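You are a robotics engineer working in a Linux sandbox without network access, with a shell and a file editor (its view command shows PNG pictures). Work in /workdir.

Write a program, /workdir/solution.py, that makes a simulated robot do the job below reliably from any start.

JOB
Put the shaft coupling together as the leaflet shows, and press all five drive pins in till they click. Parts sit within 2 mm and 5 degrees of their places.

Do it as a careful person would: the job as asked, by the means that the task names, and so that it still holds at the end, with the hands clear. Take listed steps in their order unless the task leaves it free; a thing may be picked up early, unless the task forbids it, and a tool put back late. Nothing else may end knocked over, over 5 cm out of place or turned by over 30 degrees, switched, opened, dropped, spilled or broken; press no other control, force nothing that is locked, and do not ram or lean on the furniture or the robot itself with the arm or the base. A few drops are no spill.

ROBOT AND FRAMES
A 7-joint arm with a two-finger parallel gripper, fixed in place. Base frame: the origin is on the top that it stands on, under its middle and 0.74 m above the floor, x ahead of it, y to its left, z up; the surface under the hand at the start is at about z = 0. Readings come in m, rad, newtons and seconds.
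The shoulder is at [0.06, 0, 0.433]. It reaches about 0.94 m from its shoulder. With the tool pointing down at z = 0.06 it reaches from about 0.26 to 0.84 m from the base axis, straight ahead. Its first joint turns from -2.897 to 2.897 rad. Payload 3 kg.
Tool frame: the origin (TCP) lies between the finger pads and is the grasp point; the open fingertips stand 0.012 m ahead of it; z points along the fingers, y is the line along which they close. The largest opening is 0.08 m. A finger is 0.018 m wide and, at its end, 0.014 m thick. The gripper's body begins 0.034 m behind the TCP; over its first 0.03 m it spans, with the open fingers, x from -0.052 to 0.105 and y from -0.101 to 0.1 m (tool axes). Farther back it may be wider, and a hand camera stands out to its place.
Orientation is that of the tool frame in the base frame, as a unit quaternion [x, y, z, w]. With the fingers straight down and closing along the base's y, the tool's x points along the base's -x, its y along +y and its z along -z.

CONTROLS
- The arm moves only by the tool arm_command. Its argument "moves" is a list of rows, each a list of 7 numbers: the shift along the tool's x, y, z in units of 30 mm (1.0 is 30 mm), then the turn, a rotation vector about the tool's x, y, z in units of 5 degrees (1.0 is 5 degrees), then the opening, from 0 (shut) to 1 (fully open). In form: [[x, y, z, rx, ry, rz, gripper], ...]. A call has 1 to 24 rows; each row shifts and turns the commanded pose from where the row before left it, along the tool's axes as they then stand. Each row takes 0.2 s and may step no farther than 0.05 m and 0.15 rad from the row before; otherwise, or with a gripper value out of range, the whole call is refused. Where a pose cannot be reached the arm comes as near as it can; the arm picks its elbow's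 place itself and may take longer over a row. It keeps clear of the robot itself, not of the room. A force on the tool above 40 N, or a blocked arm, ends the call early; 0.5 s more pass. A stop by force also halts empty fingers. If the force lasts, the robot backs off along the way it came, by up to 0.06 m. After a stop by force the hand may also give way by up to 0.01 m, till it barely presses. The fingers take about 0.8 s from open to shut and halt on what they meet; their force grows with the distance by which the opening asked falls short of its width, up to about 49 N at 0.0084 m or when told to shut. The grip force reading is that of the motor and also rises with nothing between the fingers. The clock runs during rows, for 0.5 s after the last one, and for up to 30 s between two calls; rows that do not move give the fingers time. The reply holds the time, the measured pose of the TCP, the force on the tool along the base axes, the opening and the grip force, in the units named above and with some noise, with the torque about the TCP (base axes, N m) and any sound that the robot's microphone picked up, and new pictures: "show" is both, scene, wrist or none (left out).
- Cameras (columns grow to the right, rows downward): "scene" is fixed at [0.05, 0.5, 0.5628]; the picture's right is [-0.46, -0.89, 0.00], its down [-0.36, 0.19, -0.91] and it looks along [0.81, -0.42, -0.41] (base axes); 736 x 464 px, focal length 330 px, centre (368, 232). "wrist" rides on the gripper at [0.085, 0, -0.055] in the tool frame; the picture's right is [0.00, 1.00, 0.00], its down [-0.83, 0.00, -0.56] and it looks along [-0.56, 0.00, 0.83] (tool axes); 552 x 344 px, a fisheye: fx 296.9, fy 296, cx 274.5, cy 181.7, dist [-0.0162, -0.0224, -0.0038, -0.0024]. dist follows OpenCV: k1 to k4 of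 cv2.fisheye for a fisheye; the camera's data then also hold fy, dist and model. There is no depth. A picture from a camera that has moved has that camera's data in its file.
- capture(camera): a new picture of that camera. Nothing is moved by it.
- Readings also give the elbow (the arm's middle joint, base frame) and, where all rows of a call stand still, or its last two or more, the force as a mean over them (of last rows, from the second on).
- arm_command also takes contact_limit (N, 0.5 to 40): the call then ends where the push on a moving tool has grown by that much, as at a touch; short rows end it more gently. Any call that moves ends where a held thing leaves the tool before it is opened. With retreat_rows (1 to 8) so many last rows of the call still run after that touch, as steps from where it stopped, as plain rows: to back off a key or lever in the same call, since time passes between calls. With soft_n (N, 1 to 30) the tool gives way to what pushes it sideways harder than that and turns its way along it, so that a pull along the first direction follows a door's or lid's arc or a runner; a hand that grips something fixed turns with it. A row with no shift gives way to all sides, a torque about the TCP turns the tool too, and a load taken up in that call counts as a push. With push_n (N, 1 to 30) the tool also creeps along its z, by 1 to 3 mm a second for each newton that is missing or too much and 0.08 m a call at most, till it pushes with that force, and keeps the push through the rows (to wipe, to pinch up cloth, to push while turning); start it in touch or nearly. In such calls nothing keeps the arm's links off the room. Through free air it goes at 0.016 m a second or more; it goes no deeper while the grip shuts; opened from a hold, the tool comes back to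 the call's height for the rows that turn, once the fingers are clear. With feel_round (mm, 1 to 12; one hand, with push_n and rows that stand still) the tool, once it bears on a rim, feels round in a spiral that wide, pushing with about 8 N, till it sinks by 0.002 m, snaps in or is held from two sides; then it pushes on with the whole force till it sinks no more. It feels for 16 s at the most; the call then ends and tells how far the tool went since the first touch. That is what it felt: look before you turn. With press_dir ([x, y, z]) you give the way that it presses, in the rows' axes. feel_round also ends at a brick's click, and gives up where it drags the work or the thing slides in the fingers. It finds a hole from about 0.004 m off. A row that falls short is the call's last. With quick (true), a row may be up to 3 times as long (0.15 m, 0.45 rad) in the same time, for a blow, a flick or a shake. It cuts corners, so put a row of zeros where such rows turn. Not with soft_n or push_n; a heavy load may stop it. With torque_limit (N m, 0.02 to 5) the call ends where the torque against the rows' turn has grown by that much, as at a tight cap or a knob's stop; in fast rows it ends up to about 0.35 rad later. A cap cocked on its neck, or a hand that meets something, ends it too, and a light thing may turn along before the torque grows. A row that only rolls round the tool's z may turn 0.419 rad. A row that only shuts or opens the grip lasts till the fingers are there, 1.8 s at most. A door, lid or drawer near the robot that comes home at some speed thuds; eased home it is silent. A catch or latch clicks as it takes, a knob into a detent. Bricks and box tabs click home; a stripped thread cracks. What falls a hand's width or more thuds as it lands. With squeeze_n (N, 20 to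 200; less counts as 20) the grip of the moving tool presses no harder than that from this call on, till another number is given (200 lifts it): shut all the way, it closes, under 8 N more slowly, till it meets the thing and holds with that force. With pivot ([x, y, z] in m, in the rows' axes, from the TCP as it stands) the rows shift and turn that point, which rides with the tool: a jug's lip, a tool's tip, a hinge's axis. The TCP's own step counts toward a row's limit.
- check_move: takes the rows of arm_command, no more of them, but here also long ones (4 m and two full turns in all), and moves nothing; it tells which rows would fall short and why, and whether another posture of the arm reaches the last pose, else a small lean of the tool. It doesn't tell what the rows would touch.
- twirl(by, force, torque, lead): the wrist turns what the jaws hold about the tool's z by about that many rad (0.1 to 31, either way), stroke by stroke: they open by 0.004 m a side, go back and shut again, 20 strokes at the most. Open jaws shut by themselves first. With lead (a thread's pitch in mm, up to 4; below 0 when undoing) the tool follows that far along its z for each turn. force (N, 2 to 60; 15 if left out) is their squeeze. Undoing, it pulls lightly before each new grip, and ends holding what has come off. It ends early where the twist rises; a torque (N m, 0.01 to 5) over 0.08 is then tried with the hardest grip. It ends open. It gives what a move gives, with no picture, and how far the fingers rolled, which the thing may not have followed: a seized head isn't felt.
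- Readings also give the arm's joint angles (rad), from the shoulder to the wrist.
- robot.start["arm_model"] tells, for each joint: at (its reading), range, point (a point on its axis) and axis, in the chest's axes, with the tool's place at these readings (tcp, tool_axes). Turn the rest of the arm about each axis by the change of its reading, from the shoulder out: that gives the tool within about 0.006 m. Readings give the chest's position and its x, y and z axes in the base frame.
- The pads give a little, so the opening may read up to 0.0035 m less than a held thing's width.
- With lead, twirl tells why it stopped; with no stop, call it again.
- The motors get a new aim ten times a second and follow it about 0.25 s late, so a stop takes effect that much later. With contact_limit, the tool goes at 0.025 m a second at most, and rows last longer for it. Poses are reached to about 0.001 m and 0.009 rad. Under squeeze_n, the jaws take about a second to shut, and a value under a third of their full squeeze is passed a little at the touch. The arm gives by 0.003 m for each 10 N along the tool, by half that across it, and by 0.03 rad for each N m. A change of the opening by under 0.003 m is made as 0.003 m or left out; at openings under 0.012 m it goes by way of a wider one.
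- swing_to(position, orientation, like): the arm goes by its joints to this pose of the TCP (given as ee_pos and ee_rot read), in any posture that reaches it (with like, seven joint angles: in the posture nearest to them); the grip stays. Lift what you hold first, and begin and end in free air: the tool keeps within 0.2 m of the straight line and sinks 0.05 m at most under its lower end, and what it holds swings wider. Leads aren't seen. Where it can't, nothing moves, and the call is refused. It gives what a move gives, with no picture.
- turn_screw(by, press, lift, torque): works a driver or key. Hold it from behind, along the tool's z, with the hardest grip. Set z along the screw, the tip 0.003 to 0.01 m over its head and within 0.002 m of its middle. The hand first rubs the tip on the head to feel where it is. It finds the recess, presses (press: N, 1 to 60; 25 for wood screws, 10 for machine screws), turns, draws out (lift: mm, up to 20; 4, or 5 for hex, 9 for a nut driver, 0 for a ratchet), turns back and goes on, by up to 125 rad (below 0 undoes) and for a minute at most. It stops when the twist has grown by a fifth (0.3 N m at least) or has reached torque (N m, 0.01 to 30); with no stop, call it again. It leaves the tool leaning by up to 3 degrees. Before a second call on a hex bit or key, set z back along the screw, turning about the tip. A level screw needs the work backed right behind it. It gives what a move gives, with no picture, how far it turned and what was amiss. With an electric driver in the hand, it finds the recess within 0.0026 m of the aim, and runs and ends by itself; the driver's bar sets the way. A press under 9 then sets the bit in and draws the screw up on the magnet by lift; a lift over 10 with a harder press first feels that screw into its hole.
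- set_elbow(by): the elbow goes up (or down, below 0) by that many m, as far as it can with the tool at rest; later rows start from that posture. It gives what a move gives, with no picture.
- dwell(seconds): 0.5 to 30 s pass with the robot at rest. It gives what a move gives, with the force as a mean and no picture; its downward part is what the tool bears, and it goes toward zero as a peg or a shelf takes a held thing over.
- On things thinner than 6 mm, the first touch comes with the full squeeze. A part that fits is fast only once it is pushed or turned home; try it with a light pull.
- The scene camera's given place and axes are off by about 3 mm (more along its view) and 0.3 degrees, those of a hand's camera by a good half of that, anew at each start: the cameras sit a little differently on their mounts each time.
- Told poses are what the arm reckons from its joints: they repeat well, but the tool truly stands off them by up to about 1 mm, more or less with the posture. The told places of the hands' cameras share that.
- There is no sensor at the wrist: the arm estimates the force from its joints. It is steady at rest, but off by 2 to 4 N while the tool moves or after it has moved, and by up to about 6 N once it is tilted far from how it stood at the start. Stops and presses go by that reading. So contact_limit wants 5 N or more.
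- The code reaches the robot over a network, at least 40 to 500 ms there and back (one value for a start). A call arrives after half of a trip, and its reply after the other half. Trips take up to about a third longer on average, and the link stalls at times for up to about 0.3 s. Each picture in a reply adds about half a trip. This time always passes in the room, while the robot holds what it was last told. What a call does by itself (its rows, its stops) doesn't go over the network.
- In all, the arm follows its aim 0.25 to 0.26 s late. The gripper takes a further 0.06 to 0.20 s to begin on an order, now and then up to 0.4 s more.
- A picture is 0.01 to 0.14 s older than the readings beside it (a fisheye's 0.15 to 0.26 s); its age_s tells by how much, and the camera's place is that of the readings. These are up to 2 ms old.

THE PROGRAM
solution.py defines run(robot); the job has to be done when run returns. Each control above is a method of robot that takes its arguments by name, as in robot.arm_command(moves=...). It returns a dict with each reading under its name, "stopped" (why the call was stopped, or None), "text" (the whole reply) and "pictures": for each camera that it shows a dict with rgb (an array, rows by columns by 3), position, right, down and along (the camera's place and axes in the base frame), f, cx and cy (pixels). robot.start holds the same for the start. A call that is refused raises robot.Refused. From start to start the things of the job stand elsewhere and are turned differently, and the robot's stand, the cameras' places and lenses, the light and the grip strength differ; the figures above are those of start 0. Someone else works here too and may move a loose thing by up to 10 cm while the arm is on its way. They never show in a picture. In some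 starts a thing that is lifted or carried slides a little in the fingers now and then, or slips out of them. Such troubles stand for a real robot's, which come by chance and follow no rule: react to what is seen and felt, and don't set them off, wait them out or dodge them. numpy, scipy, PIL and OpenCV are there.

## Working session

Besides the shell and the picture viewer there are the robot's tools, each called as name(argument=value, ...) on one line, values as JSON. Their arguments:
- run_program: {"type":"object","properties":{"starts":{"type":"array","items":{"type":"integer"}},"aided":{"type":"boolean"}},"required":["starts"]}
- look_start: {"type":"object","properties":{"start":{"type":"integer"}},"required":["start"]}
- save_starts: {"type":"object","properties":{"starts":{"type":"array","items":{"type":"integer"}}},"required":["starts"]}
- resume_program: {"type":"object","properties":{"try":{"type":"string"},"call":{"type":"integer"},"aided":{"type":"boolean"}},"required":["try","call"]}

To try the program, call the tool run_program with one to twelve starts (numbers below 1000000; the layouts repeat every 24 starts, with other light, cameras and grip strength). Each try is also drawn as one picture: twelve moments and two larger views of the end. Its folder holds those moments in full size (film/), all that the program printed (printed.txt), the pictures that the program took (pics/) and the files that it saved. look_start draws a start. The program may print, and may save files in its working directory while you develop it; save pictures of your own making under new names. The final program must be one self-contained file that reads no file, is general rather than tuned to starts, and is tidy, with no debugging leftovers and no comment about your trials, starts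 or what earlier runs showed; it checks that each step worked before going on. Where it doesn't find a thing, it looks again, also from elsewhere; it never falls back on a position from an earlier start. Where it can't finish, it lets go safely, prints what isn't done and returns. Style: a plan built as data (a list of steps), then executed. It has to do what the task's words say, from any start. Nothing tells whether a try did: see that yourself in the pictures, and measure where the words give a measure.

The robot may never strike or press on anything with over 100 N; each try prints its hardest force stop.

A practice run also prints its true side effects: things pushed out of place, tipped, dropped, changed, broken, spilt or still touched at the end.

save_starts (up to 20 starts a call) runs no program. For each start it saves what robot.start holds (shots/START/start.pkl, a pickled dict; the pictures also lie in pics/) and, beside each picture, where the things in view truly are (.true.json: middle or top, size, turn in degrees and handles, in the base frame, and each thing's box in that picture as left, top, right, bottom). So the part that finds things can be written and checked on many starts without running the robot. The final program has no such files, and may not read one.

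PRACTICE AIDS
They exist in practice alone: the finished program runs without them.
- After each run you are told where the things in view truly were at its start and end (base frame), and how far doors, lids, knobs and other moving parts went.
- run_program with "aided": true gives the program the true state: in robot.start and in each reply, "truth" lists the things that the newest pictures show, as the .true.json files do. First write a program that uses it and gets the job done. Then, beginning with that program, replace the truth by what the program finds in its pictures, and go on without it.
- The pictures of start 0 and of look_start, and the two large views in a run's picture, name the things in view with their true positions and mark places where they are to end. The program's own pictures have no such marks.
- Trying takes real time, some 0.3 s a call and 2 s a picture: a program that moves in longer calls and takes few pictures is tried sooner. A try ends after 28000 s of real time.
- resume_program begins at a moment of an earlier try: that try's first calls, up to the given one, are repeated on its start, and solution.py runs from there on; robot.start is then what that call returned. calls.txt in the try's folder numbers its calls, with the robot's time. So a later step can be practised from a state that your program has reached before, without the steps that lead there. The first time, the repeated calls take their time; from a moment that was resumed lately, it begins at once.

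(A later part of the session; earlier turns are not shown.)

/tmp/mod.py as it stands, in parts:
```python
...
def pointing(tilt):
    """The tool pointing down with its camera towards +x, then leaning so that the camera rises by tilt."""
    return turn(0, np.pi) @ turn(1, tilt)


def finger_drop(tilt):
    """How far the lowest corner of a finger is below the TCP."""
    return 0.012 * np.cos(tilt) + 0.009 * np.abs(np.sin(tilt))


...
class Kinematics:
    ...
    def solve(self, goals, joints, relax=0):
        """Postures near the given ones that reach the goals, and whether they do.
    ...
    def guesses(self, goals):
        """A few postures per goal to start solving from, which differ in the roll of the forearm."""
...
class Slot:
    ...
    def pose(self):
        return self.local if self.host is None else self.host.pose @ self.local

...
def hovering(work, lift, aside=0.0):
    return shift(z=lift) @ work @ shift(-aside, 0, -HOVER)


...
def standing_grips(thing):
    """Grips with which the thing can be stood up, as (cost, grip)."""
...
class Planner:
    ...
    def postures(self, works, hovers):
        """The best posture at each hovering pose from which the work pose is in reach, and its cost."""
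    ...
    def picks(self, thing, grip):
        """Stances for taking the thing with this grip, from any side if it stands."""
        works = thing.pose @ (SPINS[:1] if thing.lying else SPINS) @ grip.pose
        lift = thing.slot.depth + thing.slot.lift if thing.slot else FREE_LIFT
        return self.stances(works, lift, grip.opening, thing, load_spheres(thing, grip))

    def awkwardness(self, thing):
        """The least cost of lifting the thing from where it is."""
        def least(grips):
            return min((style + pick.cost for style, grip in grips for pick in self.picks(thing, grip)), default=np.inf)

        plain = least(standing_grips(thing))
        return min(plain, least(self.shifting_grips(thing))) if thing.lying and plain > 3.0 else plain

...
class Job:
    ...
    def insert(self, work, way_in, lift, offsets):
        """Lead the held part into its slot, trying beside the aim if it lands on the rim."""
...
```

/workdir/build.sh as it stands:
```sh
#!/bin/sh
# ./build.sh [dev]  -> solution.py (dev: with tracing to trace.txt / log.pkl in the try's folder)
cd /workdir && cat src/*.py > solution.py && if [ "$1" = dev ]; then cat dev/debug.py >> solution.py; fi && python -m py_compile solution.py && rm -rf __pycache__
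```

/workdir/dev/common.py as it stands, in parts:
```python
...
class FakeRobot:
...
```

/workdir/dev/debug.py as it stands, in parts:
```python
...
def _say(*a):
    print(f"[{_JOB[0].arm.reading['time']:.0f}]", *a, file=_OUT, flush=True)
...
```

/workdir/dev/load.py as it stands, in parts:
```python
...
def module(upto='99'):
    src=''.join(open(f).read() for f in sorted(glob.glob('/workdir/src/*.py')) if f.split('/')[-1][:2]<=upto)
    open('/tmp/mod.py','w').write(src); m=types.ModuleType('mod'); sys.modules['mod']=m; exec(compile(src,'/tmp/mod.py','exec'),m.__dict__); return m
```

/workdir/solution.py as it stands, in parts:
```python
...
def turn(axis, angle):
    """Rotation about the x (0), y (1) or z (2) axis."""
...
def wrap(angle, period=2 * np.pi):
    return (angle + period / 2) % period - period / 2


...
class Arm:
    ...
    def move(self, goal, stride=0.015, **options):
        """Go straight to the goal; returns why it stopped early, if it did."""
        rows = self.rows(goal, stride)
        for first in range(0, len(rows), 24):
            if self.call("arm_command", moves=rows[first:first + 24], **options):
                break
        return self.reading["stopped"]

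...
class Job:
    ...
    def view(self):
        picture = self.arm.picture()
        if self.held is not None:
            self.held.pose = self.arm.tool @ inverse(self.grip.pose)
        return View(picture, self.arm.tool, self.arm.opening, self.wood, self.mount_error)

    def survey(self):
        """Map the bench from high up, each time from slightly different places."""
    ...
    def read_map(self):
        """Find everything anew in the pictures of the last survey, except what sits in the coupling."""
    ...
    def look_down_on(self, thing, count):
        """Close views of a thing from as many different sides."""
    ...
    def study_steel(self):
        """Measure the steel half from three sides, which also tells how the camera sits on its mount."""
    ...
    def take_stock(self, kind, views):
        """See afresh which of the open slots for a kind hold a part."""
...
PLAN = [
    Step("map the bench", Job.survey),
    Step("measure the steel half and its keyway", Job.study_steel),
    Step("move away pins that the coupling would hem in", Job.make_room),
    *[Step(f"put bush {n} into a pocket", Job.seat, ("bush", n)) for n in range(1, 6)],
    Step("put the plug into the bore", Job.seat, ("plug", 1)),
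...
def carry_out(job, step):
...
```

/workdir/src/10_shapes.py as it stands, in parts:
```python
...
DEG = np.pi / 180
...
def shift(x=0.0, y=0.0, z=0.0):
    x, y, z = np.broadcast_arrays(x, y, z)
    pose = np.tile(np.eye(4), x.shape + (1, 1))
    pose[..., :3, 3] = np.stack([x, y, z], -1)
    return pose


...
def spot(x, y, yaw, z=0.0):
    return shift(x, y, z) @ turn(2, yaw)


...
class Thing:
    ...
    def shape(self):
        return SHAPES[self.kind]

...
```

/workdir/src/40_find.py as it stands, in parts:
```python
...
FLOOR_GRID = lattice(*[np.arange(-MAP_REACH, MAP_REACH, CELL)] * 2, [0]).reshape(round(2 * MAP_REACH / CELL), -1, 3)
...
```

View /workdir/runs/037_start96/film.png

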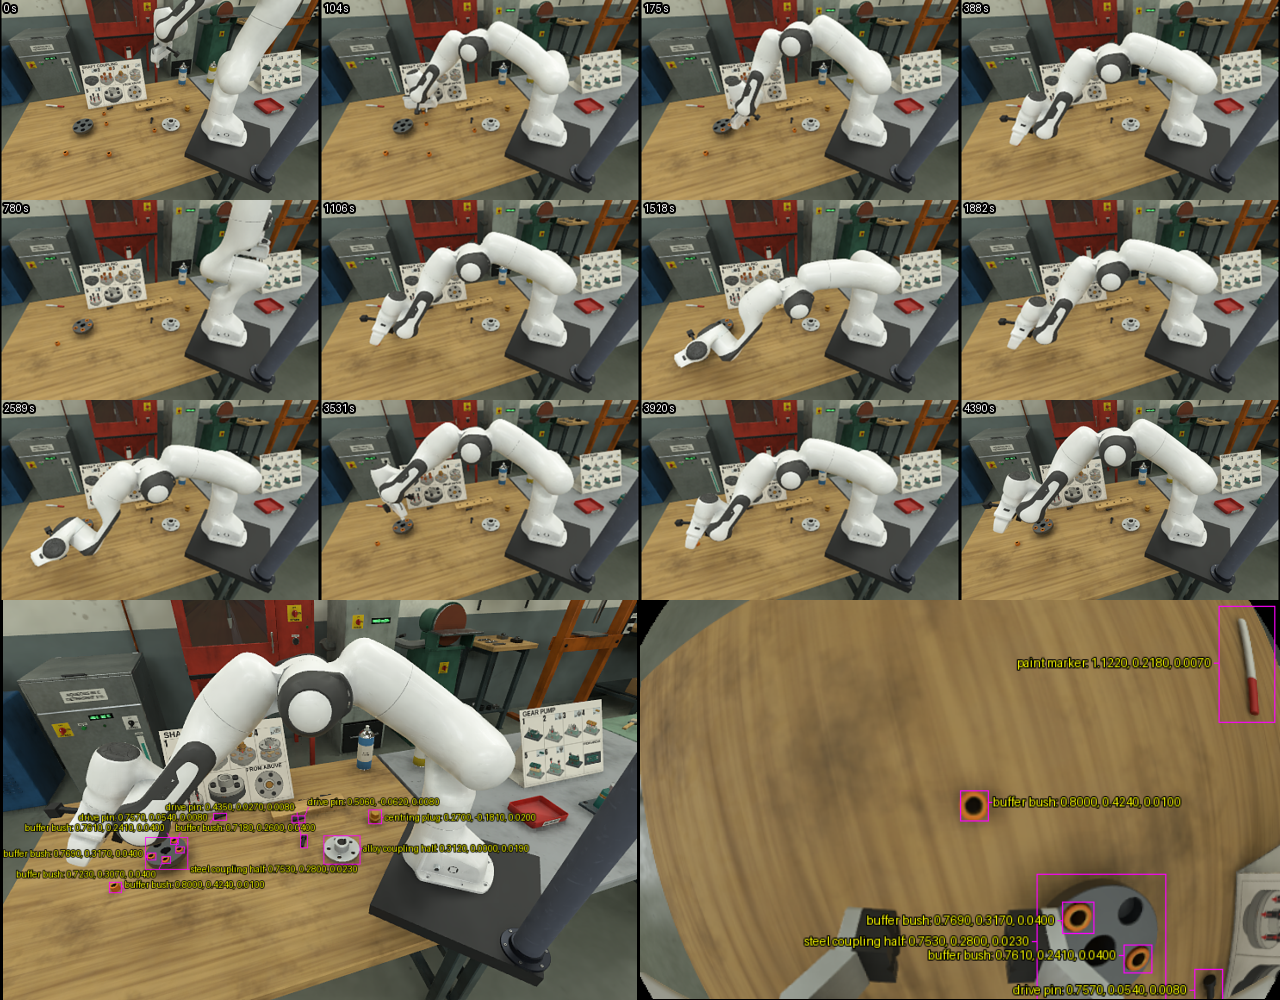

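```bash
cd /workdir; sed -n 150,290p runs/037_start96/calls.txt | awk '{printf "%s:%s:%s  ", $1,$2,substr($4,1,2)} END {print ""}'; ls shots | head -50; cat dev/load.py; cat dev/faults2.py; cat dev/tuck.py
```

```text
150:385.5:ar  151:388.1:sw  152:389.2:ar  153:400.0:ar  154:402.5:sw  155:404.9:sw  156:407.5:ar  157:409.1:ar  158:410.5:ar  159:412.9:ar  160:415.0:ar  161:416.8:ar  162:418.8:ar  163:420.2:ar  164:421.7:ar  165:437.7:ar  166:440.2:sw  167:442.5:sw  168:443.7:ar  169:460.0:ar  170:463.2:sw  171:464.4:ar  172:473.4:ar  173:475.9:sw  174:478.3:sw  175:480.9:ar  176:482.4:ar  177:483.5:ar  178:485.9:ar  179:487.7:ar  180:489.5:ar  181:491.4:ar  182:492.8:ar  183:494.6:ar  184:511.0:ar  185:513.5:sw  186:515.9:sw  187:517.0:ar  188:534.1:ar  189:537.0:sw  190:538.1:ar  191:547.1:ar  192:549.6:sw  193:552.0:sw  194:554.5:ar  195:556.1:ar  196:557.2:ar  197:559.5:ar  198:561.5:ar  199:563.2:ar  200:565.1:ar  201:566.4:ar  202:568.1:ar  203:584.5:ar  204:586.9:sw  205:589.3:sw  206:590.4:ar  207:609.7:ar  208:612.9:sw  209:614.1:ar  210:624.6:ar  211:627.2:sw  212:629.5:sw  213:632.1:ar  214:633.7:ar  215:634.8:ar  216:637.4:ar  217:639.3:ar  218:641.3:ar  219:643.2:ar  220:644.6:ar  221:646.1:ar  222:663.5:ar  223:665.8:sw  224:668.2:sw  225:669.3:ar  226:687.1:ar  227:690.0:sw  228:691.2:ar  229:702.1:ar  230:704.6:sw  231:707.0:sw  232:709.7:ar  233:711.4:ar  234:712.6:ar  235:714.8:ar  236:716.5:ar  237:718.2:ar  238:720.1:ar  239:721.6:ar  240:723.2:ar  241:724.9:ar  242:727.1:ar  243:729.8:sw  244:732.2:sw  245:735.5:sw  246:737.4:ar  247:740.1:sw  248:741.2:ar  249:744.6:sw  250:746.4:ar  251:749.8:sw  252:751.7:ar  253:754.9:sw  254:756.0:ar  255:759.3:sw  256:760.4:ar  257:763.6:sw  258:764.7:ar  259:780.0:sw  260:781.1:ar  261:783.9:sw  262:785.1:ar  263:788.7:sw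  264:790.6:ar  265:793.3:sw  266:794.4:ar  267:797.8:sw  268:799.6:ar  269:802.5:sw  270:803.7:ar  271:831.4:sw  272:833.5:sw  273:834.7:ar  274:837.4:sw  275:839.8:sw  276:841.0:ar  277:868.7:sw  278:870.6:sw  279:872.0:sw  280:873.2:ar  281:880.5:ar  282:882.9:sw  283:885.3:sw  284:887.9:ar  285:889.5:ar  286:890.6:ar  287:893.0:ar  288:895.0:ar  289:897.0:ar  290:898.9:ar  
0
1
10
11
112
12
13
14
15
16
17
18
19
2
20
21
22
23
3
4
5
6
7
8
9
import glob, pickle, json, sys, time, types
def module(upto='99'):
    src=''.join(open(f).read() for f in sorted(glob.glob('/workdir/src/*.py')) if f.split('/')[-1][:2]<=upto)
    open('/tmp/mod.py','w').write(src); m=types.ModuleType('mod'); sys.modules['mod']=m; exec(compile(src,'/tmp/mod.py','exec'),m.__dict__); return m

# ===== dev only: let go at a random point of the carry, to practise the recovery =====
_RNG = []; _place0 = Job.place
def _place(self, stance, slot, spin):
    if not _RNG: _RNG.append(np.random.default_rng(int(abs(self.steel.pose[0, 3]) * 1e6)))
    rng = _RNG[0]; kind = self.held.kind
    if slot.host is None or rng.random() > {'bush': .25, 'plug': .5, 'alloy': .4, 'pin': .3}[kind]: return _place0(self, stance, slot, spin)
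    way = [self.arm.joints] + self.planner.way(stance.joints, load_spheres(self.held, self.grip), self.held)
    u = rng.uniform(0.3, 1.0) * (len(way) - 1); i = int(u)
    for q in way[1:i + 1] + [way[i] + (u - i) * (way[i + 1] - way[i])]: self.swing_along(self.arm.joints, q, 1.1)
    _say('FAULT', kind, self.arm.tool[:3, 3], 'from coupling', round(float(np.linalg.norm((self.arm.tool - self.steel.pose)[:2, 3])), 3))
    self.arm.set_jaws(self.grip.opening + 0.01); self.arm.set_jaws(0.0)
    raise Setback('dropped on purpose')
Job.place = _place

# ===== dev only: push a part under the flange on purpose, to practise finding it again =====
_seat0 = Job.seat; _TUCKED = set()
def _tuck_plan(self, kind, rng):
    centre = shift(*self.steel.pose[:2, 3]); picks = []
    for t in [t for t in self.bench.all(kind) if not t.done]:
        if t.lying: grips = [Grip(lying_grip(t, t.shape.length / 2, s * np.pi / 2, 45 * DEG), t.shape.length) for s in (1, -1)]
        else: grips = [Grip(shift(z=0.002 + finger_drop(45 * DEG)) @ pointing(45 * DEG), 0.022)]
        picks += [(p.cost, t, g if t.lying else replace(g, pose=SPINS[p.index] @ g.pose), p) for g in grips for p in self.planner.picks(t, g)[:1]]
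    _, t, g, p = min(picks, key=lambda x: x[0])
    for az in rng.permutation(np.arange(0, 360, 20)) * DEG:
        frame = centre @ turn(2, az + np.pi)
        way = frame @ shift(-np.linspace(0.12, 0.060, 7), 0, 0.0025 + finger_drop(45 * DEG)) @ pointing(45 * DEG)
        if self.bench.room(way, np.vstack([finger_spheres(0.0), HAND_SPHERES]), t)[0].min() < 0.0: continue
        if self.bench.room(way[:5], finger_spheres(g.opening), t)[0].min() < 0.0: continue
        st = self.planner.stances(way[:1], FREE_LIFT, g.opening, t)
        if st and self.planner.postures(way[-1:], way[:1])[1][0] < 4: return Transfer(t, g, p, None, None, st[0], 0), way, az
def _tuck(self, kind):
    rng = np.random.default_rng(int(abs(self.steel.pose[0, 3]) * 1e6) + len(kind) + _SEED)
    for attempt in range(6):
        plan = _tuck_plan(self, kind, rng)
        if plan is None: _say('no tuck'); return
        tr, way, az = plan; st = tr.place
        if not self.pick(tr): continue
        self.hover(st); self.lower(st.work, (0.02, 0.005, 0.001))
        self.arm.move(way[4], stride=0.004, contact_limit=8)
        self.arm.set_jaws(tr.grip.opening); self.held = None; _TUCKED.add(kind); self.bench.things.remove(tr.thing)
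        self.arm.glide(way[0]); self.arm.set_jaws(0.0)
        self.arm.move(way[-1], stride=0.004, contact_limit=8)
        self.arm.glide(st.work); self.withdraw(st.lift)
        _say('FAULT tucked', kind, 'az', round(az / DEG))
        raise Setback('tucked on purpose')
def _seat(self, kind, count):
    if kind in _TUCK and kind not in _TUCKED: _tuck(self, kind)
    return _seat0(self, kind, count)
Job.seat = _seat
_TUCK = ('pin', 'bush'); _SEED = 0
for _s in PLAN:
    if _s.action.__name__ == 'seat': _s.action = _seat
```

save_starts(starts=[96,98,101])

```text
shots/96: start.pkl, pics/000_scene.true.json, pics/000_wrist.true.json
shots/98: start.pkl, pics/000_scene.true.json, pics/000_wrist.true.json
shots/101: start.pkl, pics/000_scene.true.json, pics/000_wrist.true.json
```

```bash
cd /workdir; export OMP_NUM_THREADS=1; cat > /tmp/t50.py <<'E'
import sys; sys.path.insert(0,'/workdir/dev')
from common import *
m=module('70'); globals().update({k:v for k,v in m.__dict__.items() if not k.startswith('__')})
st=pickle.load(open('/workdir/shots/96/start.pkl','rb'))
r=FakeRobot(); r.start=st; j=Job(r); b=j.bench; P=j.planner
print(P.kinematics.limits, P.kinematics.points)
b.inland=np.full(FLOOR_GRID.shape[:2],0.3)
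steel=Thing('steel',spot(.753,.280,0)); bush=Thing('bush',spot(.8,.424,0))
for things in ([bush],[steel,bush]):
    b.things=things
    print('awk',P.awkwardness(bush))
    for style,g in standing_grips(bush)[:13]:
        ps=P.picks(bush,g); print(round(style,2),np.round(np.degrees(np.arcsin(g.pose[2,0]))),len(ps),ps[:1] and (round(ps[0].cost,2),ps[0].joints))
b.things=[bush]
for tilt in (0,15,30,45,55,60):
  out=[]
  for R in np.arange(0.74,0.98,0.02):
    w=(shift(0.06)@spot(R,0,0,0.0+0.011+finger_drop(tilt*DEG))@pointing(tilt*DEG))[None]
    b.things=[]
    q,c=P.postures(w,hovering(w,0.014)); g,go=P.kinematics.guesses(w); low,ok=P.kinematics.solve(go,g,relax=24)
    out.append(f'{R:.2f}:{c[0]:.1f}/{low[ok][:,3].max() if ok.any() else -1:.2f}')
  print(tilt,*out)
E
python /tmp/t50.py
```

```text
[[-2.86  2.86]
 [-1.73  1.73]
 [-2.86  2.86]
 [ 0.1   3.04]
 [-2.86  2.86]
 [-0.58  3.12]
 [-3.65  2.08]] [[ 0.06  0.    0.43]
 [ 0.06  0.    0.43]
 [-0.03 -0.02  0.73]
 [ 0.04 -0.05  0.76]
 [ 0.36 -0.12  0.54]
 [ 0.36 -0.12  0.54]
 [ 0.45 -0.14  0.44]]
awk inf
0.0 0.0 0 []
0.31 15.0 0 []
0.47 -15.0 0 []
0.63 30.0 0 []
0.79 -25.0 0 []
0.94 45.0 0 []
2.15 7.0 0 []
2.22 -7.0 0 []
2.42 20.0 0 []
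2.63 -20.0 0 []
2.52 25.0 0 []
2.94 -30.0 0 []
2.77 37.0 0 []
awk inf
0.0 0.0 0 []
0.31 15.0 0 []
0.47 -15.0 0 []
0.63 30.0 0 []
0.79 -25.0 0 []
0.94 45.0 0 []
2.15 7.0 0 []
2.22 -7.0 0 []
2.42 20.0 0 []
2.63 -20.0 0 []
2.52 25.0 0 []
2.94 -30.0 0 []
2.77 37.0 0 []
0 0.74:0.0/1.11 0.76:0.5/0.91 0.78:inf/-1.00 0.80:inf/-1.00 0.82:inf/-1.00 0.84:inf/-1.00 0.86:inf/-1.00 0.88:inf/-1.00 0.90:inf/-1.00 0.92:inf/-1.00 0.94:inf/-1.00 0.96:inf/-1.00
15 0.74:0.0/1.39 0.76:0.0/1.27 0.78:0.1/1.12 0.80:0.6/0.93 0.82:inf/-1.00 0.84:inf/-1.00 0.86:inf/-1.00 0.88:inf/-1.00 0.90:inf/-1.00 0.92:inf/-1.00 0.94:inf/-1.00 0.96:inf/-1.00
30 0.74:0.0/1.52 0.76:0.0/1.42 0.78:0.0/1.30 0.80:0.2/1.16 0.82:0.5/0.99 0.84:1.7/0.71 0.86:inf/-1.00 0.88:inf/-1.00 0.90:inf/-1.00 0.92:inf/-1.00 0.94:inf/-1.00 0.96:inf/-1.00
45 0.74:1.5/1.53 0.76:1.4/1.43 0.78:0.9/1.31 0.80:0.8/1.19 0.82:0.8/1.03 0.84:1.6/0.81 0.86:inf/-1.00 0.88:inf/-1.00 0.90:inf/-1.00 0.92:inf/-1.00 0.94:inf/-1.00 0.96:inf/-1.00
55 0.74:inf/-1.00 0.76:inf/-1.00 0.78:inf/-1.00 0.80:inf/1.11 0.82:inf/0.93 0.84:inf/-1.00 0.86:inf/-1.00 0.88:inf/-1.00 0.90:inf/-1.00 0.92:inf/-1.00 0.94:inf/-1.00 0.96:inf/-1.00
60 0.74:inf/-1.00 0.76:inf/-1.00 0.78:inf/-1.00 0.80:inf/-1.00 0.82:inf/-1.00 0.84:inf/-1.00 0.86:inf/-1.00 0.88:inf/-1.00 0.90:inf/-1.00 0.92:inf/-1.00 0.94:inf/-1.00 0.96:inf/-1.00
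```

```bash
cd /workdir; python - <<'E'
import cv2,numpy as np
a=[cv2.imread(f'runs/{r}/film.png')[600:,:] for r in ('025_start33','025_start41')]
cv2.imwrite('pics/a.png',np.vstack(a))
E
grep -h "FAULT alloy" runs/02[45]*/trace.txt; cat shots/98/pics/000_scene.true.json | head -c 1500; grep -n "alloy" runs/027_start84/trace.txt | head -30
```

```text
[810] FAULT alloy drop
[1316] FAULT alloy drop
[824] FAULT alloy drop
[877] FAULT alloy drop
[727] FAULT alloy [0.49 0.28 0.18] from coupling 0.024
[605] FAULT alloy [0.42 0.36 0.2 ] from coupling 0.032
{"time_s": 0.0, "things": [{"name": "steel coupling half", "centre": [0.587, 0.093, 0.023], "size": [0.112, 0.112, 0.046], "yaw": 136.0, "tilt": 0, "foot_top_z": [0.0, 0.046], "box": [404, 156, 442, 189]}, {"name": "centring plug", "centre": [0.404, -0.007, 0.02], "size": [0.042, 0.042, 0.04], "yaw": -150.0, "tilt": 0, "foot_top_z": [0.0, 0.04], "box": [357, 196, 371, 212]}, {"name": "alloy coupling half", "centre": [0.219, -0.06, 0.019], "size": [0.112, 0.112, 0.038], "yaw": 131.0, "tilt": 0, "foot_top_z": [0.0, 0.038], "box": [279, 206, 320, 242]}, {"name": "buffer bush", "centre": [0.701, 0.275, 0.01], "size": [0.022, 0.022, 0.02], "yaw": -171.0, "tilt": 0, "foot_top_z": [0.0, 0.02], "box": [445, 132, 452, 140]}, {"name": "buffer bush", "centre": [0.491, -0.027, 0.01], "size": [0.022, 0.022, 0.02], "yaw": -52.0, "tilt": 0, "foot_top_z": [0.0, 0.02], "box": [390, 206, 398, 215]}, {"name": "buffer bush", "centre": [0.442, 0.383, 0.01], "size": [0.022, 0.022, 0.02], "yaw": 53.0, "tilt": 0, "foot_top_z": [0.0, 0.02], "box": [369, 112, 375, 120]}, {"name": "buffer bush", "centre": [0.437, 0.248, 0.01], "size": [0.022, 0.022, 0.02], "yaw": 75.0, "tilt": 0, "foot_top_z": [0.0, 0.02], "box": [369, 139, 375, 148]}, {"name": "buffer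 bush", "centre": [0.493, 0.061, 0.01], "size": [0.022, 0.022, 0.02], "yaw": -180.0, "tilt": 0, "foot_top_z": [0.0, 0.02], "box": [389, 182, 396, 192]}, {"name": "drive pin", "centre": [0.706, 0.125, 0.008], "size": [0.018, 0.018, 0.043], "yaw": 134.0, "tgrep: runs/027_start84/trace.txt: No such file or directory
```

View /workdir/pics/a.png

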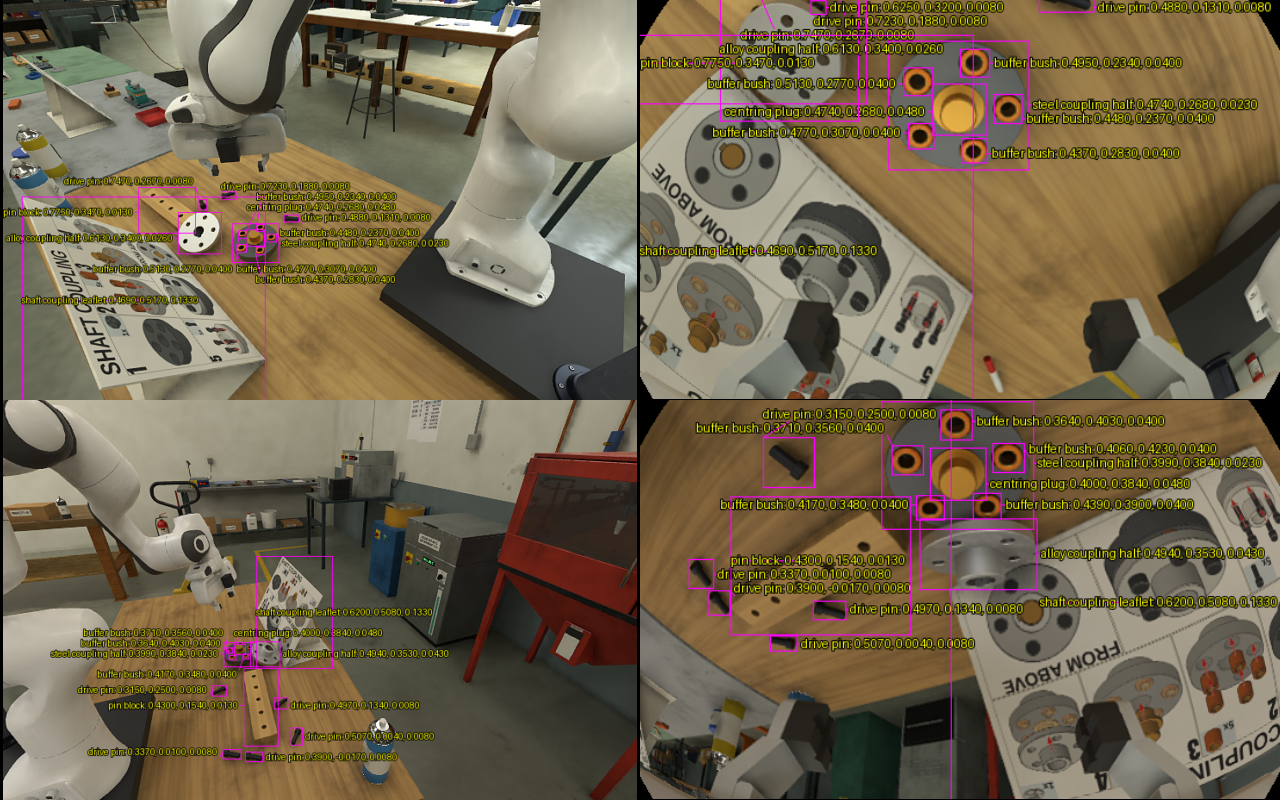

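```bash
cd /workdir; cat > dev/cold.py <<'E'

# ===== dev only: take up a try that has no log, by looking at everything afresh =====
def run(robot):
    st = _pk.load(open(f'/workdir/shots/{_COLD}/start.pkl', 'rb'))
    robot.start = {**{k: v for k, v in st.items() if k != 'pictures'}, **robot.start}
    try:
        job = Job(robot); job.arm.move(shift(z=0.05) @ job.arm.tool)
        job.surveys = 3; job.survey(); job.study_steel()
        views = job.look_down_on(job.steel, 2)
        for kind in ('bush', 'plug'):
            for t in job.take_stock(kind, views): t.done = True
        job.read_map()
        _AFTER(job)
    except SystemExit: pass
    except Exception: _say(_tb.format_exc()); print(_tb.format_exc()[-600:])
    finally:
        _say('END cpu', round(_time.process_time()), 'real', round(_time.time() - _T0)); _pk.dump(_LOG, open('log.pkl', 'wb'))
def _go_on(job, first, last=99):
    for step in PLAN[first:last]:
        if not carry_out(job, step): print('gave up'); return
E
cat > /tmp/collect.py <<'E'
def _AFTER(job):
    job.view()
    x = [t for t in job.arm.reading['truth'] if t['name'].startswith('alloy')]
    _say('TRUTH', x)
    _go_on(job, 9, 9)
    t = Thing('alloy', shift(*x[0]['centre'][:2], 0.03))
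    _say('close', [v.number for v in job.look_down_on(t, 4)])
E
./build.sh dev; cat dev/cold.py /tmp/collect.py >> solution.py; echo "_COLD = 98" >> solution.py
awk '$2>520 && $2<660 {printf "%s:%s:%s  ", $1,$2,substr($4,1,2)} END {print ""}' runs/037_start98/calls.txt;  awk '$2>340 && $2<450 {printf "%s:%s:%s  ", $1,$2,substr($4,1,2)} END {print ""}' runs/037_start101/calls.txt
```

```text
227:522.5:ar  228:524.8:sw  229:526.9:sw  230:527.8:ar  231:530.6:ar  232:531.9:ar  233:532.8:ar  234:534.3:ar  235:535.4:ar  236:536.7:ar  237:538.4:sw  238:539.3:ar  239:542.3:ar  240:543.4:ar  241:544.3:ar  242:547.8:ar  243:549.3:ar  244:550.9:ar  245:552.2:ar  246:553.1:ar  247:555.0:ar  248:558.3:sw  249:559.2:ar  250:563.9:ar  251:565.1:sw  252:566.0:ar  253:569.0:ar  254:570.2:ar  255:571.1:ar  256:572.6:ar  257:573.7:ar  258:575.0:ar  259:577.5:sw  260:579.4:sw  261:580.5:sw  262:582.1:ar  263:583.0:ar  264:588.1:ar  265:589.2:ar  266:590.1:ar  267:590.7:ar  268:592.6:ar  269:594.2:ar  270:595.9:ar  271:599.3:sw  272:601.6:sw  273:602.5:ar  274:605.5:sw  275:607.1:ar  276:609.4:sw  277:610.3:ar  278:613.2:sw  279:614.9:ar  280:617.7:sw  281:618.6:ar  282:621.4:sw  283:622.3:ar  284:625.1:sw  285:626.0:ar  286:640.8:sw  287:641.7:ar  288:644.2:sw  289:645.1:ar  290:647.6:sw  291:648.5:ar  292:650.7:sw  293:651.6:ar  294:653.8:sw  295:654.7:ar  
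143:342.0:sw  144:342.9:ar  145:345.8:ar  146:346.9:ar  147:347.8:ar  148:350.2:ar  149:351.7:ar  150:353.0:ar  151:354.6:ar  152:355.5:ar  153:358.6:ar  154:360.1:sw  155:361.0:ar  156:363.7:ar  157:365.0:ar  158:365.9:ar  159:367.6:ar  160:368.8:ar  161:370.3:ar  162:371.7:sw  163:372.7:ar  164:375.8:ar  165:376.9:ar  166:377.8:ar  167:381.3:ar  168:382.9:ar  169:384.6:ar  170:385.9:ar  171:386.8:ar  172:388.8:ar  173:392.0:sw  174:393.0:ar  175:398.1:ar  176:400.7:sw  177:402.8:sw  178:404.8:sw  179:406.5:sw  180:407.4:ar  181:410.3:ar  182:411.6:ar  183:412.5:ar  184:414.0:ar  185:415.2:ar  186:416.8:ar  187:419.8:sw  188:421.7:ar  189:423.2:ar  190:424.8:ar  191:427.3:sw  192:429.6:sw  193:432.8:sw  194:434.4:ar  195:437.4:sw  196:439.0:ar  197:442.1:sw  198:443.7:ar  199:446.0:sw  200:446.9:ar  201:449.8:sw  
```

resume_program(try="037_start98", call=270, aided=true)

```text
start 98: the program ran to its end; ended at 669 s after 36 calls; force stops 0; side effects: none; picture: runs/039_start98/film.png
truly, at the start (base frame, m): steel coupling half middle [0.587, 0.093, 0.023], turned 136.0 degrees; centring plug middle [0.404, -0.007, 0.02], turned -150.0 degrees; alloy coupling half middle [0.219, -0.06, 0.019], turned 131.0 degrees; buffer bush middle [0.701, 0.275, 0.01], turned -171.0 degrees; buffer bush middle [0.491, -0.027, 0.01], turned -52.0 degrees; buffer bush middle [0.442, 0.383, 0.01], turned 53.0 degrees; buffer bush middle [0.437, 0.248, 0.01], turned 75.0 degrees; buffer bush middle [0.493, 0.061, 0.01], turned -180.0 degrees; drive pin middle [0.706, 0.125, 0.008], turned 134.0 degrees; drive pin middle [0.422, 0.093, 0.008], turned 69.0 degrees; drive pin middle [0.385, -0.081, 0.008], turned 139.0 degrees; drive pin middle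 [0.381, 0.059, 0.008], turned 48.0 degrees; drive pin middle [0.455, -0.278, 0.008], turned 22.0 degrees; shaft coupling leaflet middle [0.728, -0.135, 0.133], turned -135.0 degrees; pin block middle [0.417, -0.191, 0.013], turned -135.0 degrees
truly, at the end (base frame, m): steel coupling half middle [0.587, 0.093, 0.023], turned 136.0 degrees; centring plug middle [0.587, 0.093, 0.048], turned -115.0 degrees; alloy coupling half middle [0.543, -0.008, 0.041], turned 149.0 degrees; buffer bush middle [0.604, 0.129, 0.04], turned -176.0 degrees; buffer bush middle [0.558, 0.121, 0.04], turned -36.0 degrees; buffer bush middle [0.626, 0.088, 0.04], turned 20.0 degrees; buffer bush middle [0.593, 0.054, 0.04], turned 50.0 degrees; buffer bush middle [0.551, 0.075, 0.04], turned 173.0 degrees; drive pin middle [0.706, 0.125, 0.008], turned 134.0 degrees; drive pin middle [0.422, 0.093, 0.008], turned 69.0 degrees; drive pin middle [0.385, -0.081, 0.008], turned 139.0 degrees; drive pin middle [0.381, 0.059, 0.008], turned 48.0 degrees; drive pin middle [0.455, -0.278, 0.008], turned 22.0 degrees; shaft coupling leaflet middle [0.728, -0.135, 0.133], turned -135.0 degrees; pin block middle [0.417, -0.191, 0.013], turned -135.0 degrees
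aceback (most recent call last):
  File "solution.py", line 2130, in run
    job.surveys = 3; job.survey(); job.study_steel()
                                   ~~~~~~~~~~~~~~~^^
  File "solution.py", line 2069, in g
    try: r = f(self, *a, **k)
             ~^^^^^^^^^^^^^^^
  File "solution.py", line 1620, in study_steel
    self.turn_to_keyway(steel, views)
    ~~~~~~~~~~~~~~~~~~~^^^^^^^^^^^^^^
  File "solution.py", line 1600, in turn_to_keyway
    raise Setback(f"the keyway of the {half.kind} half doesn't show clearly")
<run_path>.Setback: the keyway of the steel half doesn't show clearly
```

```bash
cd /workdir; cat >> dev/cold.py <<'E'
_key0 = Job.turn_to_keyway
def _key(self, half, views):
    if half.kind != 'steel': return _key0(self, half, views)
    yaw = [t for t in views[0].truth if t['name'].startswith('steel')][0]['yaw'] * DEG
    half.pose = half.pose @ turn(2, np.round(wrap(yaw - half.yaw) / (72 * DEG)) * 72 * DEG); _say('steel yaw', half.yaw / DEG, yaw / DEG)
Job.turn_to_keyway = _key
E
./build.sh dev; cat dev/cold.py /tmp/collect.py >> solution.py; echo "_COLD = 98" >> solution.py; cat runs/039_start98/trace.txt | cut -c1-220
```

```text
[623] map 3s steel(0.586,0.091) block(0.415,-0.194) pinL(0.384,-0.084) pinL(0.382,0.057) pinL(0.423,0.090) pinL(0.453,-0.280) pinL(0.705,0.122) posts 52 leaflet True
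[645] map 5s steel(0.586,0.091) block(0.414,-0.193) pinL(0.384,-0.083) pinL(0.382,0.057) pinL(0.705,0.121) pinL(0.423,0.090) pinL(0.453,-0.280) posts 48 leaflet True
[656]    vias 1 0.1s
[662]    vias 1 0.2s
[669]   fit_level steel v13 sup 0.65 d [-0.28  3.21 -0.17] r [ 0.    0.   -0.63] TRUE-ERR [-0.86  0.96 -0.17] yaw -144.7 
[669]   fit_level steel v13 sup 0.65 d [ 0.02 -0.04 -0.05] r [0. 0. 0.] TRUE-ERR [-0.84  0.92 -0.22] yaw -144.7 
[669]   fit_level steel v14 sup 0.81 d [ 0.6  -3.2   0.96] r [ 0.  -0.   0.5] TRUE-ERR [-0.26 -2.24  0.79] yaw -144.2 
[669]   fit_level steel v15 sup 0.82 d [ 2.52 -1.09  1.3 ] r [0.   0.   0.42] TRUE-ERR [ 1.65 -0.12  1.13] yaw -144.3 
[669]   study_steel steel v15 sup 0.76 d [-0.05 -0.14  0.  ] r [0.   0.   0.43] TRUE-ERR [ 0.26 -0.45  0.  ] yaw -144.3 mount [-1.75  0.79  0.56] [-0.02 -0.01 -0.13]
[669] !! SETBACK in study_steel the keyway of the steel half doesn't show clearly
[669] Traceback (most recent call last):
  File "solution.py", line 2130, in run
    job.surveys = 3; job.survey(); job.study_steel()
                                   ~~~~~~~~~~~~~~~^^
  File "solution.py", line 2069, in g
    try: r = f(self, *a, **k)
             ~^^^^^^^^^^^^^^^
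  File "solution.py", line 1620, in study_steel
    self.turn_to_keyway(steel, views)
    ~~~~~~~~~~~~~~~~~~~^^^^^^^^^^^^^^
  File "solution.py", line 1600, in turn_to_keyway
    raise Setback(f"the keyway of the {half.kind} half doesn't show clearly")
<run_path>.Setback: the keyway of the steel half doesn't show clearly

[669] END cpu 10 real 349
```

resume_program(try="037_start98", call=270, aided=true)

```text
start 98: the program ran to its end; ended at 700 s after 46 calls; force stops 0; side effects: none; picture: runs/040_start98/film.png
truly, at the start (base frame, m): steel coupling half middle [0.587, 0.093, 0.023], turned 136.0 degrees; centring plug middle [0.404, -0.007, 0.02], turned -150.0 degrees; alloy coupling half middle [0.219, -0.06, 0.019], turned 131.0 degrees; buffer bush middle [0.701, 0.275, 0.01], turned -171.0 degrees; buffer bush middle [0.491, -0.027, 0.01], turned -52.0 degrees; buffer bush middle [0.442, 0.383, 0.01], turned 53.0 degrees; buffer bush middle [0.437, 0.248, 0.01], turned 75.0 degrees; buffer bush middle [0.493, 0.061, 0.01], turned -180.0 degrees; drive pin middle [0.706, 0.125, 0.008], turned 134.0 degrees; drive pin middle [0.422, 0.093, 0.008], turned 69.0 degrees; drive pin middle [0.385, -0.081, 0.008], turned 139.0 degrees; drive pin middle [0.381, 0.059, 0.008], turned 48.0 degrees; drive pin middle [0.455, -0.278, 0.008], turned 22.0 degrees; shaft coupling leaflet middle [0.728, -0.135, 0.133], turned -135.0 degrees; pin block middle [0.417, -0.191, 0.013], turned -135.0 degrees
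truly, at the end (base frame, m): steel coupling half middle [0.587, 0.093, 0.023], turned 136.0 degrees; centring plug middle [0.587, 0.093, 0.048], turned -115.0 degrees; alloy coupling half middle [0.543, -0.008, 0.041], turned 149.0 degrees; buffer bush middle [0.604, 0.129, 0.04], turned -176.0 degrees; buffer bush middle [0.558, 0.121, 0.04], turned -36.0 degrees; buffer bush middle [0.626, 0.088, 0.04], turned 20.0 degrees; buffer bush middle [0.593, 0.054, 0.04], turned 50.0 degrees; buffer bush middle [0.551, 0.075, 0.04], turned 173.0 degrees; drive pin middle [0.706, 0.125, 0.008], turned 134.0 degrees; drive pin middle [0.422, 0.093, 0.008], turned 69.0 degrees; drive pin middle [0.385, -0.081, 0.008], turned 139.0 degrees; drive pin middle [0.381, 0.059, 0.008], turned 48.0 degrees; drive pin middle [0.455, -0.278, 0.008], turned 22.0 degrees; shaft coupling leaflet middle [0.728, -0.135, 0.133], turned -135.0 degrees; pin block middle [0.417, -0.191, 0.013], turned -135.0 degrees
Traceback (most recent call last):
  File "solution.py", line 2135, in run
    _AFTER(job)
    ~~~~~~^^^^^
  File "solution.py", line 2155, in _AFTER
    _say('close', [v.number for v in job.look_down_on(t, 4)])
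                                     ~~~~~~~~~~~~~~~~^^^^^^
  File "solution.py", line 1550, in look_down_on
    raise Setback(f"no way to look at the {thing.kind}")
<run_path>.Setback: no way to look at the alloy
```

```bash
cd /workdir; sed -i 's/^_COLD = 98/_COLD = 101/' solution.py; cat runs/040_start98/trace.txt | cut -c1-320 | tail -20
```

```text
[693]   fit_seated bush v16 sup 0.94 d [ 0.01  0.02 -0.36] r [ 0.25  0.05 -0.  ] TRUE-ERR [ 0.94 -0.76 -0.31] 
[693]   fit_seated bush v16 sup 0.98 d [ 0.11  0.07 -0.4 ] r [ 0.21  0.56 -0.  ] TRUE-ERR [ 0.89 -1.06 -0.35] 
[693]   fit_seated bush v16 sup 0.98 d [ 0.04  0.22 -0.21] r [-0.23 -0.16 -0.  ] TRUE-ERR [ 0.96 -0.28 -0.16] 
[693]   stock bush [0, 1, 2, 3, 4]
[693]   fit_seated plug v16 sup 0.96 d [ 0.69 -0.74  0.14] r [2.11 2.07 0.01] TRUE-ERR [ 0.88 -1.09  0.14] 
[693]   stock plug [0]
[693] map 6s steel(0.587,0.093) block(0.416,-0.193) pinL(0.424,0.092) pinL(0.383,0.057) pinL(0.386,-0.083) pinL(0.707,0.122) pinL(0.454,-0.280) posts 50 leaflet True
[700] TRUTH [{'name': 'alloy coupling half', 'centre': [0.543, -0.008, 0.041], 'size': [0.112, 0.112, 0.038], 'yaw': 149.0, 'tilt': 25, 'foot_top_z': [-0.004, 0.086]}]
[700] Traceback (most recent call last):
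  File "solution.py", line 2135, in run
    _AFTER(job)
    ~~~~~~^^^^^
  File "solution.py", line 2155, in _AFTER
    _say('close', [v.number for v in job.look_down_on(t, 4)])
                                     ~~~~~~~~~~~~~~~~^^^^^^
  File "solution.py", line 1550, in look_down_on
    raise Setback(f"no way to look at the {thing.kind}")
<run_path>.Setback: no way to look at the alloy

[700] END cpu 25 real 79
```

resume_program(try="037_start101", call=190, aided=true)

```text
start 101: the program ran to its end; ended at 533 s after 49 calls; force stops 0; side effects: none; picture: runs/041_start101/film.png
truly, at the start (base frame, m): steel coupling half middle [0.313, 0.407, 0.023], turned 146.0 degrees; centring plug middle [0.18, 0.4, 0.02], turned 142.0 degrees; alloy coupling half middle [0.237, 0.228, 0.019], turned 9.0 degrees; buffer bush middle [0.265, 0.737, 0.01], turned 38.0 degrees; buffer bush middle [0.392, 0.542, 0.01], turned 124.0 degrees; buffer bush middle [0.152, 0.63, 0.01], turned 162.0 degrees; buffer bush middle [0.391, 0.59, 0.01], turned -3.0 degrees; buffer bush middle [0.247, 0.674, 0.01], turned -34.0 degrees; drive pin middle [0.267, 0.532, 0.008], turned -134.0 degrees; drive pin middle [0.198, 0.498, 0.008], turned 121.0 degrees; drive pin middle [0.451, 0.362, 0.008], turned 131.0 degrees; drive pin middle [0.335, 0.192, 0.008], turned 36.0 degrees; drive pin middle [0.433, 0.06, 0.008], turned -118.0 degrees; shaft coupling leaflet middle [0.579, 0.4, 0.133], turned -90.0 degrees; pin block middle [0.38, 0.16, 0.013], turned -90.0 degrees
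truly, at the end (base frame, m): steel coupling half middle [0.313, 0.407, 0.023], turned 147.0 degrees; centring plug middle [0.313, 0.407, 0.048], turned 139.0 degrees; alloy coupling half middle [0.286, 0.313, 0.044], turned 62.0 degrees; buffer bush middle [0.353, 0.409, 0.04], turned -157.0 degrees; buffer bush middle [0.282, 0.382, 0.04], turned 131.0 degrees; buffer bush middle [0.324, 0.446, 0.04], turned 140.0 degrees; buffer bush middle [0.327, 0.37, 0.04], turned -7.0 degrees; buffer bush middle [0.28, 0.429, 0.04], turned -49.0 degrees; drive pin middle [0.267, 0.532, 0.008], turned -134.0 degrees; drive pin middle [0.198, 0.498, 0.008], turned 121.0 degrees; drive pin middle [0.451, 0.362, 0.008], turned 132.0 degrees; drive pin middle [0.335, 0.192, 0.008], turned 36.0 degrees; shaft coupling leaflet middle [0.588, 0.383, 0.133], turned -86.0 degrees; pin block middle [0.38, 0.16, 0.013], turned -90.0 degrees
Traceback (most recent call last):
  File "solution.py", line 2135, in run
    _AFTER(job)
    ~~~~~~^^^^^
  File "solution.py", line 2155, in _AFTER
    _say('close', [v.number for v in job.look_down_on(t, 4)])
                                     ~~~~~~~~~~~~~~~~^^^^^^
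  File "solution.py", line 1550, in look_down_on
    raise Setback(f"no way to look at the {thing.kind}")
<run_path>.Setback: no way to look at the alloy
```

```bash
cd /workdir; cut -c1-250 runs/041_start101/trace.txt | head -30; head -8 runs/041_start101/all.txt | cut -c1-230; python - <<'E'
import pickle
L=pickle.load(open('runs/041_start101/log.pkl','rb'))
for e in L:
    if e[0]=='pic': print(e[1],[(t['centre'],t['yaw']) for t in e[2]['truth'] if t['name'].startswith('shaft')],[(t['centre'],t['tilt']) for t in e[2]['truth'] if t['name'].startswith('alloy')])
E
```

```text
[454] map 3s steel(0.316,0.406) block(0.381,0.158) pinL(0.270,0.531) pinL(0.200,0.497) pinL(0.454,0.360) pinL(0.337,0.190) pinL(0.434,0.058) posts 34 leaflet True
[476] map 5s steel(0.316,0.406) block(0.381,0.158) pinL(0.200,0.497) pinL(0.269,0.530) pinL(0.454,0.360) pinL(0.337,0.190) pinL(0.434,0.058) posts 47 leaflet True
[484]    vias 1 0.1s
[502]   fit_level steel v13 sup 0.72 d [-0.32  1.23  0.68] r [-0.    0.   -0.27] TRUE-ERR [2.36 0.33 0.68] yaw -144.4 
[502]   fit_level steel v13 sup 0.71 d [ 0.02 -0.08  0.22] r [-0.    0.   -0.01] TRUE-ERR [2.38 0.26 0.91] yaw -144.4 
[502]   fit_level steel v14 sup 0.64 d [-3.42  0.89 -0.19] r [ 0.   -0.   -0.05] TRUE-ERR [-1.06  1.23  0.49] yaw -144.5 
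[502]   fit_level steel v15 sup 0.79 d [-1.17 -2.4   0.18] r [ 0.   -0.   -0.51] TRUE-ERR [ 1.2  -2.07  0.87] yaw -144.9 
[502]   study_steel steel v15 sup 0.72 d [-0.11 -0.09  0.  ] r [ 0.   -0.   -0.07] TRUE-ERR [ 0.46 -0.19  0.  ] yaw -144.5 mount [-0.24  2.04  0.85] [ 0.02 -0.06  0.  ]
[502] steel yaw 146.52132762958493 147.0
[502] map 5s steel(0.313,0.407) block(0.381,0.159) pinL(0.198,0.498) pinL(0.268,0.531) pinL(0.453,0.361) pinL(0.336,0.192) pinL(0.434,0.059) posts 47 leaflet True
[517]    vias 1 0.1s
[526]   fit_seated bush v16 sup 1.00 d [-0.19  0.26  0.15] r [-0.37 -0.03  0.  ] TRUE-ERR [-0.1   0.13  0.2 ] 
[526]   fit_seated bush v16 sup 0.78 d [-0.14  0.11  0.09] r [ 0.32  0.   -0.  ] TRUE-ERR [0.02 0.01 0.14] 
[526]   fit_seated bush v16 sup 1.00 d [-0.38  0.01  0.11] r [ 0.08 -0.07  0.  ] TRUE-ERR [ 0.09 -0.64  0.16] 
[526]   fit_seated bush v16 sup 1.00 d [0.15 0.08 0.11] r [-0.41  0.06  0.  ] TRUE-ERR [ 0.57 -0.35  0.16] 
[526]   fit_seated bush v16 sup 0.98 d [0.12 0.31 0.01] r [-1.03  0.67  0.  ] TRUE-ERR [ 0.25 -0.33  0.06] 
[526]   stock bush [0, 1, 2, 3, 4]
[526]   fit_seated plug v16 sup 0.93 d [-0.83 -0.71  0.24] r [ 2.87 -1.94  0.01] TRUE-ERR [-0.37 -0.9   0.24] 
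[526]   stock plug [0]
[526] map 5s steel(0.313,0.407) block(0.381,0.159) pinL(0.198,0.498) pinL(0.268,0.531) pinL(0.453,0.361) pinL(0.336,0.192) pinL(0.434,0.059) posts 47 leaflet True
[532] TRUTH [{'name': 'alloy coupling half', 'centre': [0.286, 0.313, 0.044], 'size': [0.112, 0.112, 0.038], 'yaw': 62.0, 'tilt': 29, 'foot_top_z': [-0.005, 0.092]}]
[532] Traceback (most recent call last):
  File "solution.py", line 2135, in run
    _AFTER(job)
    ~~~~~~^^^^^
  File "solution.py", line 2155, in _AFTER
    _say('close', [v.number for v in job.look_down_on(t, 4)])
                                     ~~~~~~~~~~~~~~~~^^^^^^
  File "solution.py", line 1550, in look_down_on
    raise Setback(f"no way to look at the {thing.kind}")
[426.3] arm_command 4 {} at [297.9 357.6 217.1] F [-1.3, -2.1, 0.8] T [0.2, -0.19, -0.03] o 0.08 q [ 1.18  0.08 -0.14  2.7   0.62  0.24  1.7 ] 
[428.8] swing_to 0 {} at [607.4 123.3 262.6] F [-1.4, -2.4, 0.6] T [0.19, 0.06, -0.06] o 0.08 q [ 0.24  0.33 -0.07  2.07  0.31  0.89  0.85] 
[432.0] swing_to 0 {} at [ 536.  -397.9  330. ] F [-1.3, -3.2, -0.4] T [0.3, -0.06, -0.03] o 0.08 q [-0.68  0.59 -0.02  1.44  0.01  1.54 -0.01] 
[433.6] arm_command 1 {'show': 'wrist'} at [ 534.9 -398.8  330.2] F [-1.4, -3.6, 0.9] T [0.29, -0.08, -0.04] o 0.08 q [-0.68  0.59 -0.02  1.44  0.01  1.53 -0.01] 
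[436.0] swing_to 0 {} at [680.    0.  330.1] F [-0.5, -1.6, 0.2] T [0.14, -0.09, 0.23] o 0.08 q [-0.01  0.59  0.01  1.44 -0.    1.54  0.  ] 
[436.9] arm_command 1 {'show': 'wrist'} at [680.    0.  330.1] F [-0.5, -1.4, 0.7] T [0.11, -0.12, 0.22] o 0.08 q [-0.01  0.59  0.01  1.44 -0.    1.54  0.01] 
[439.0] swing_to 0 {} at [534.  399.9 329.9] F [0.5, -1.4, 1.3] T [0.22, 0.02, -0.03] o 0.08 q [ 0.69  0.59  0.02  1.44 -0.01  1.53  0.01] 
[439.9] arm_command 1 {'show': 'wrist'} at [535.  398.7 330.2] F [1.1, -1.9, 1.2] T [0.23, 0.19, -0.04] o 0.08 q [ 0.68  0.58  0.02  1.45 -0.01  1.53  0.01] 
1 [] [([0.286, 0.313, 0.044], 29)]
2 [] [([0.286, 0.313, 0.044], 29)]
3 [([0.588, 0.383, 0.133], -86.0)] [([0.286, 0.313, 0.044], 29)]
4 [] [([0.286, 0.313, 0.044], 29)]
5 [] [([0.286, 0.313, 0.044], 29)]
6 [([0.588, 0.383, 0.133], -86.0)] [([0.286, 0.313, 0.044], 29)]
7 [] [([0.286, 0.313, 0.044], 29)]
8 [] [([0.286, 0.313, 0.044], 29)]
9 [] [([0.286, 0.313, 0.044], 29)]
10 [] [([0.286, 0.313, 0.044], 29)]
11 [([0.588, 0.383, 0.133], -86.0)] [([0.286, 0.313, 0.044], 29)]
12 [([0.588, 0.383, 0.133], -86.0)] [([0.286, 0.313, 0.044], 29)]
13 [([0.588, 0.383, 0.133], -86.0)] [([0.286, 0.313, 0.044], 29)]
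14 [([0.588, 0.383, 0.133], -86.0)] [([0.286, 0.313, 0.044], 29)]
15 [([0.588, 0.383, 0.133], -86.0)] [([0.286, 0.313, 0.044], 29)]
16 [([0.588, 0.383, 0.133], -86.0)] [([0.286, 0.313, 0.044], 29)]
17 [([0.588, 0.383, 0.133], -86.0)] [([0.286, 0.313, 0.044], 29)]
18 [([0.588, 0.383, 0.133], -86.0)] [([0.286, 0.313, 0.044], 29)]
```

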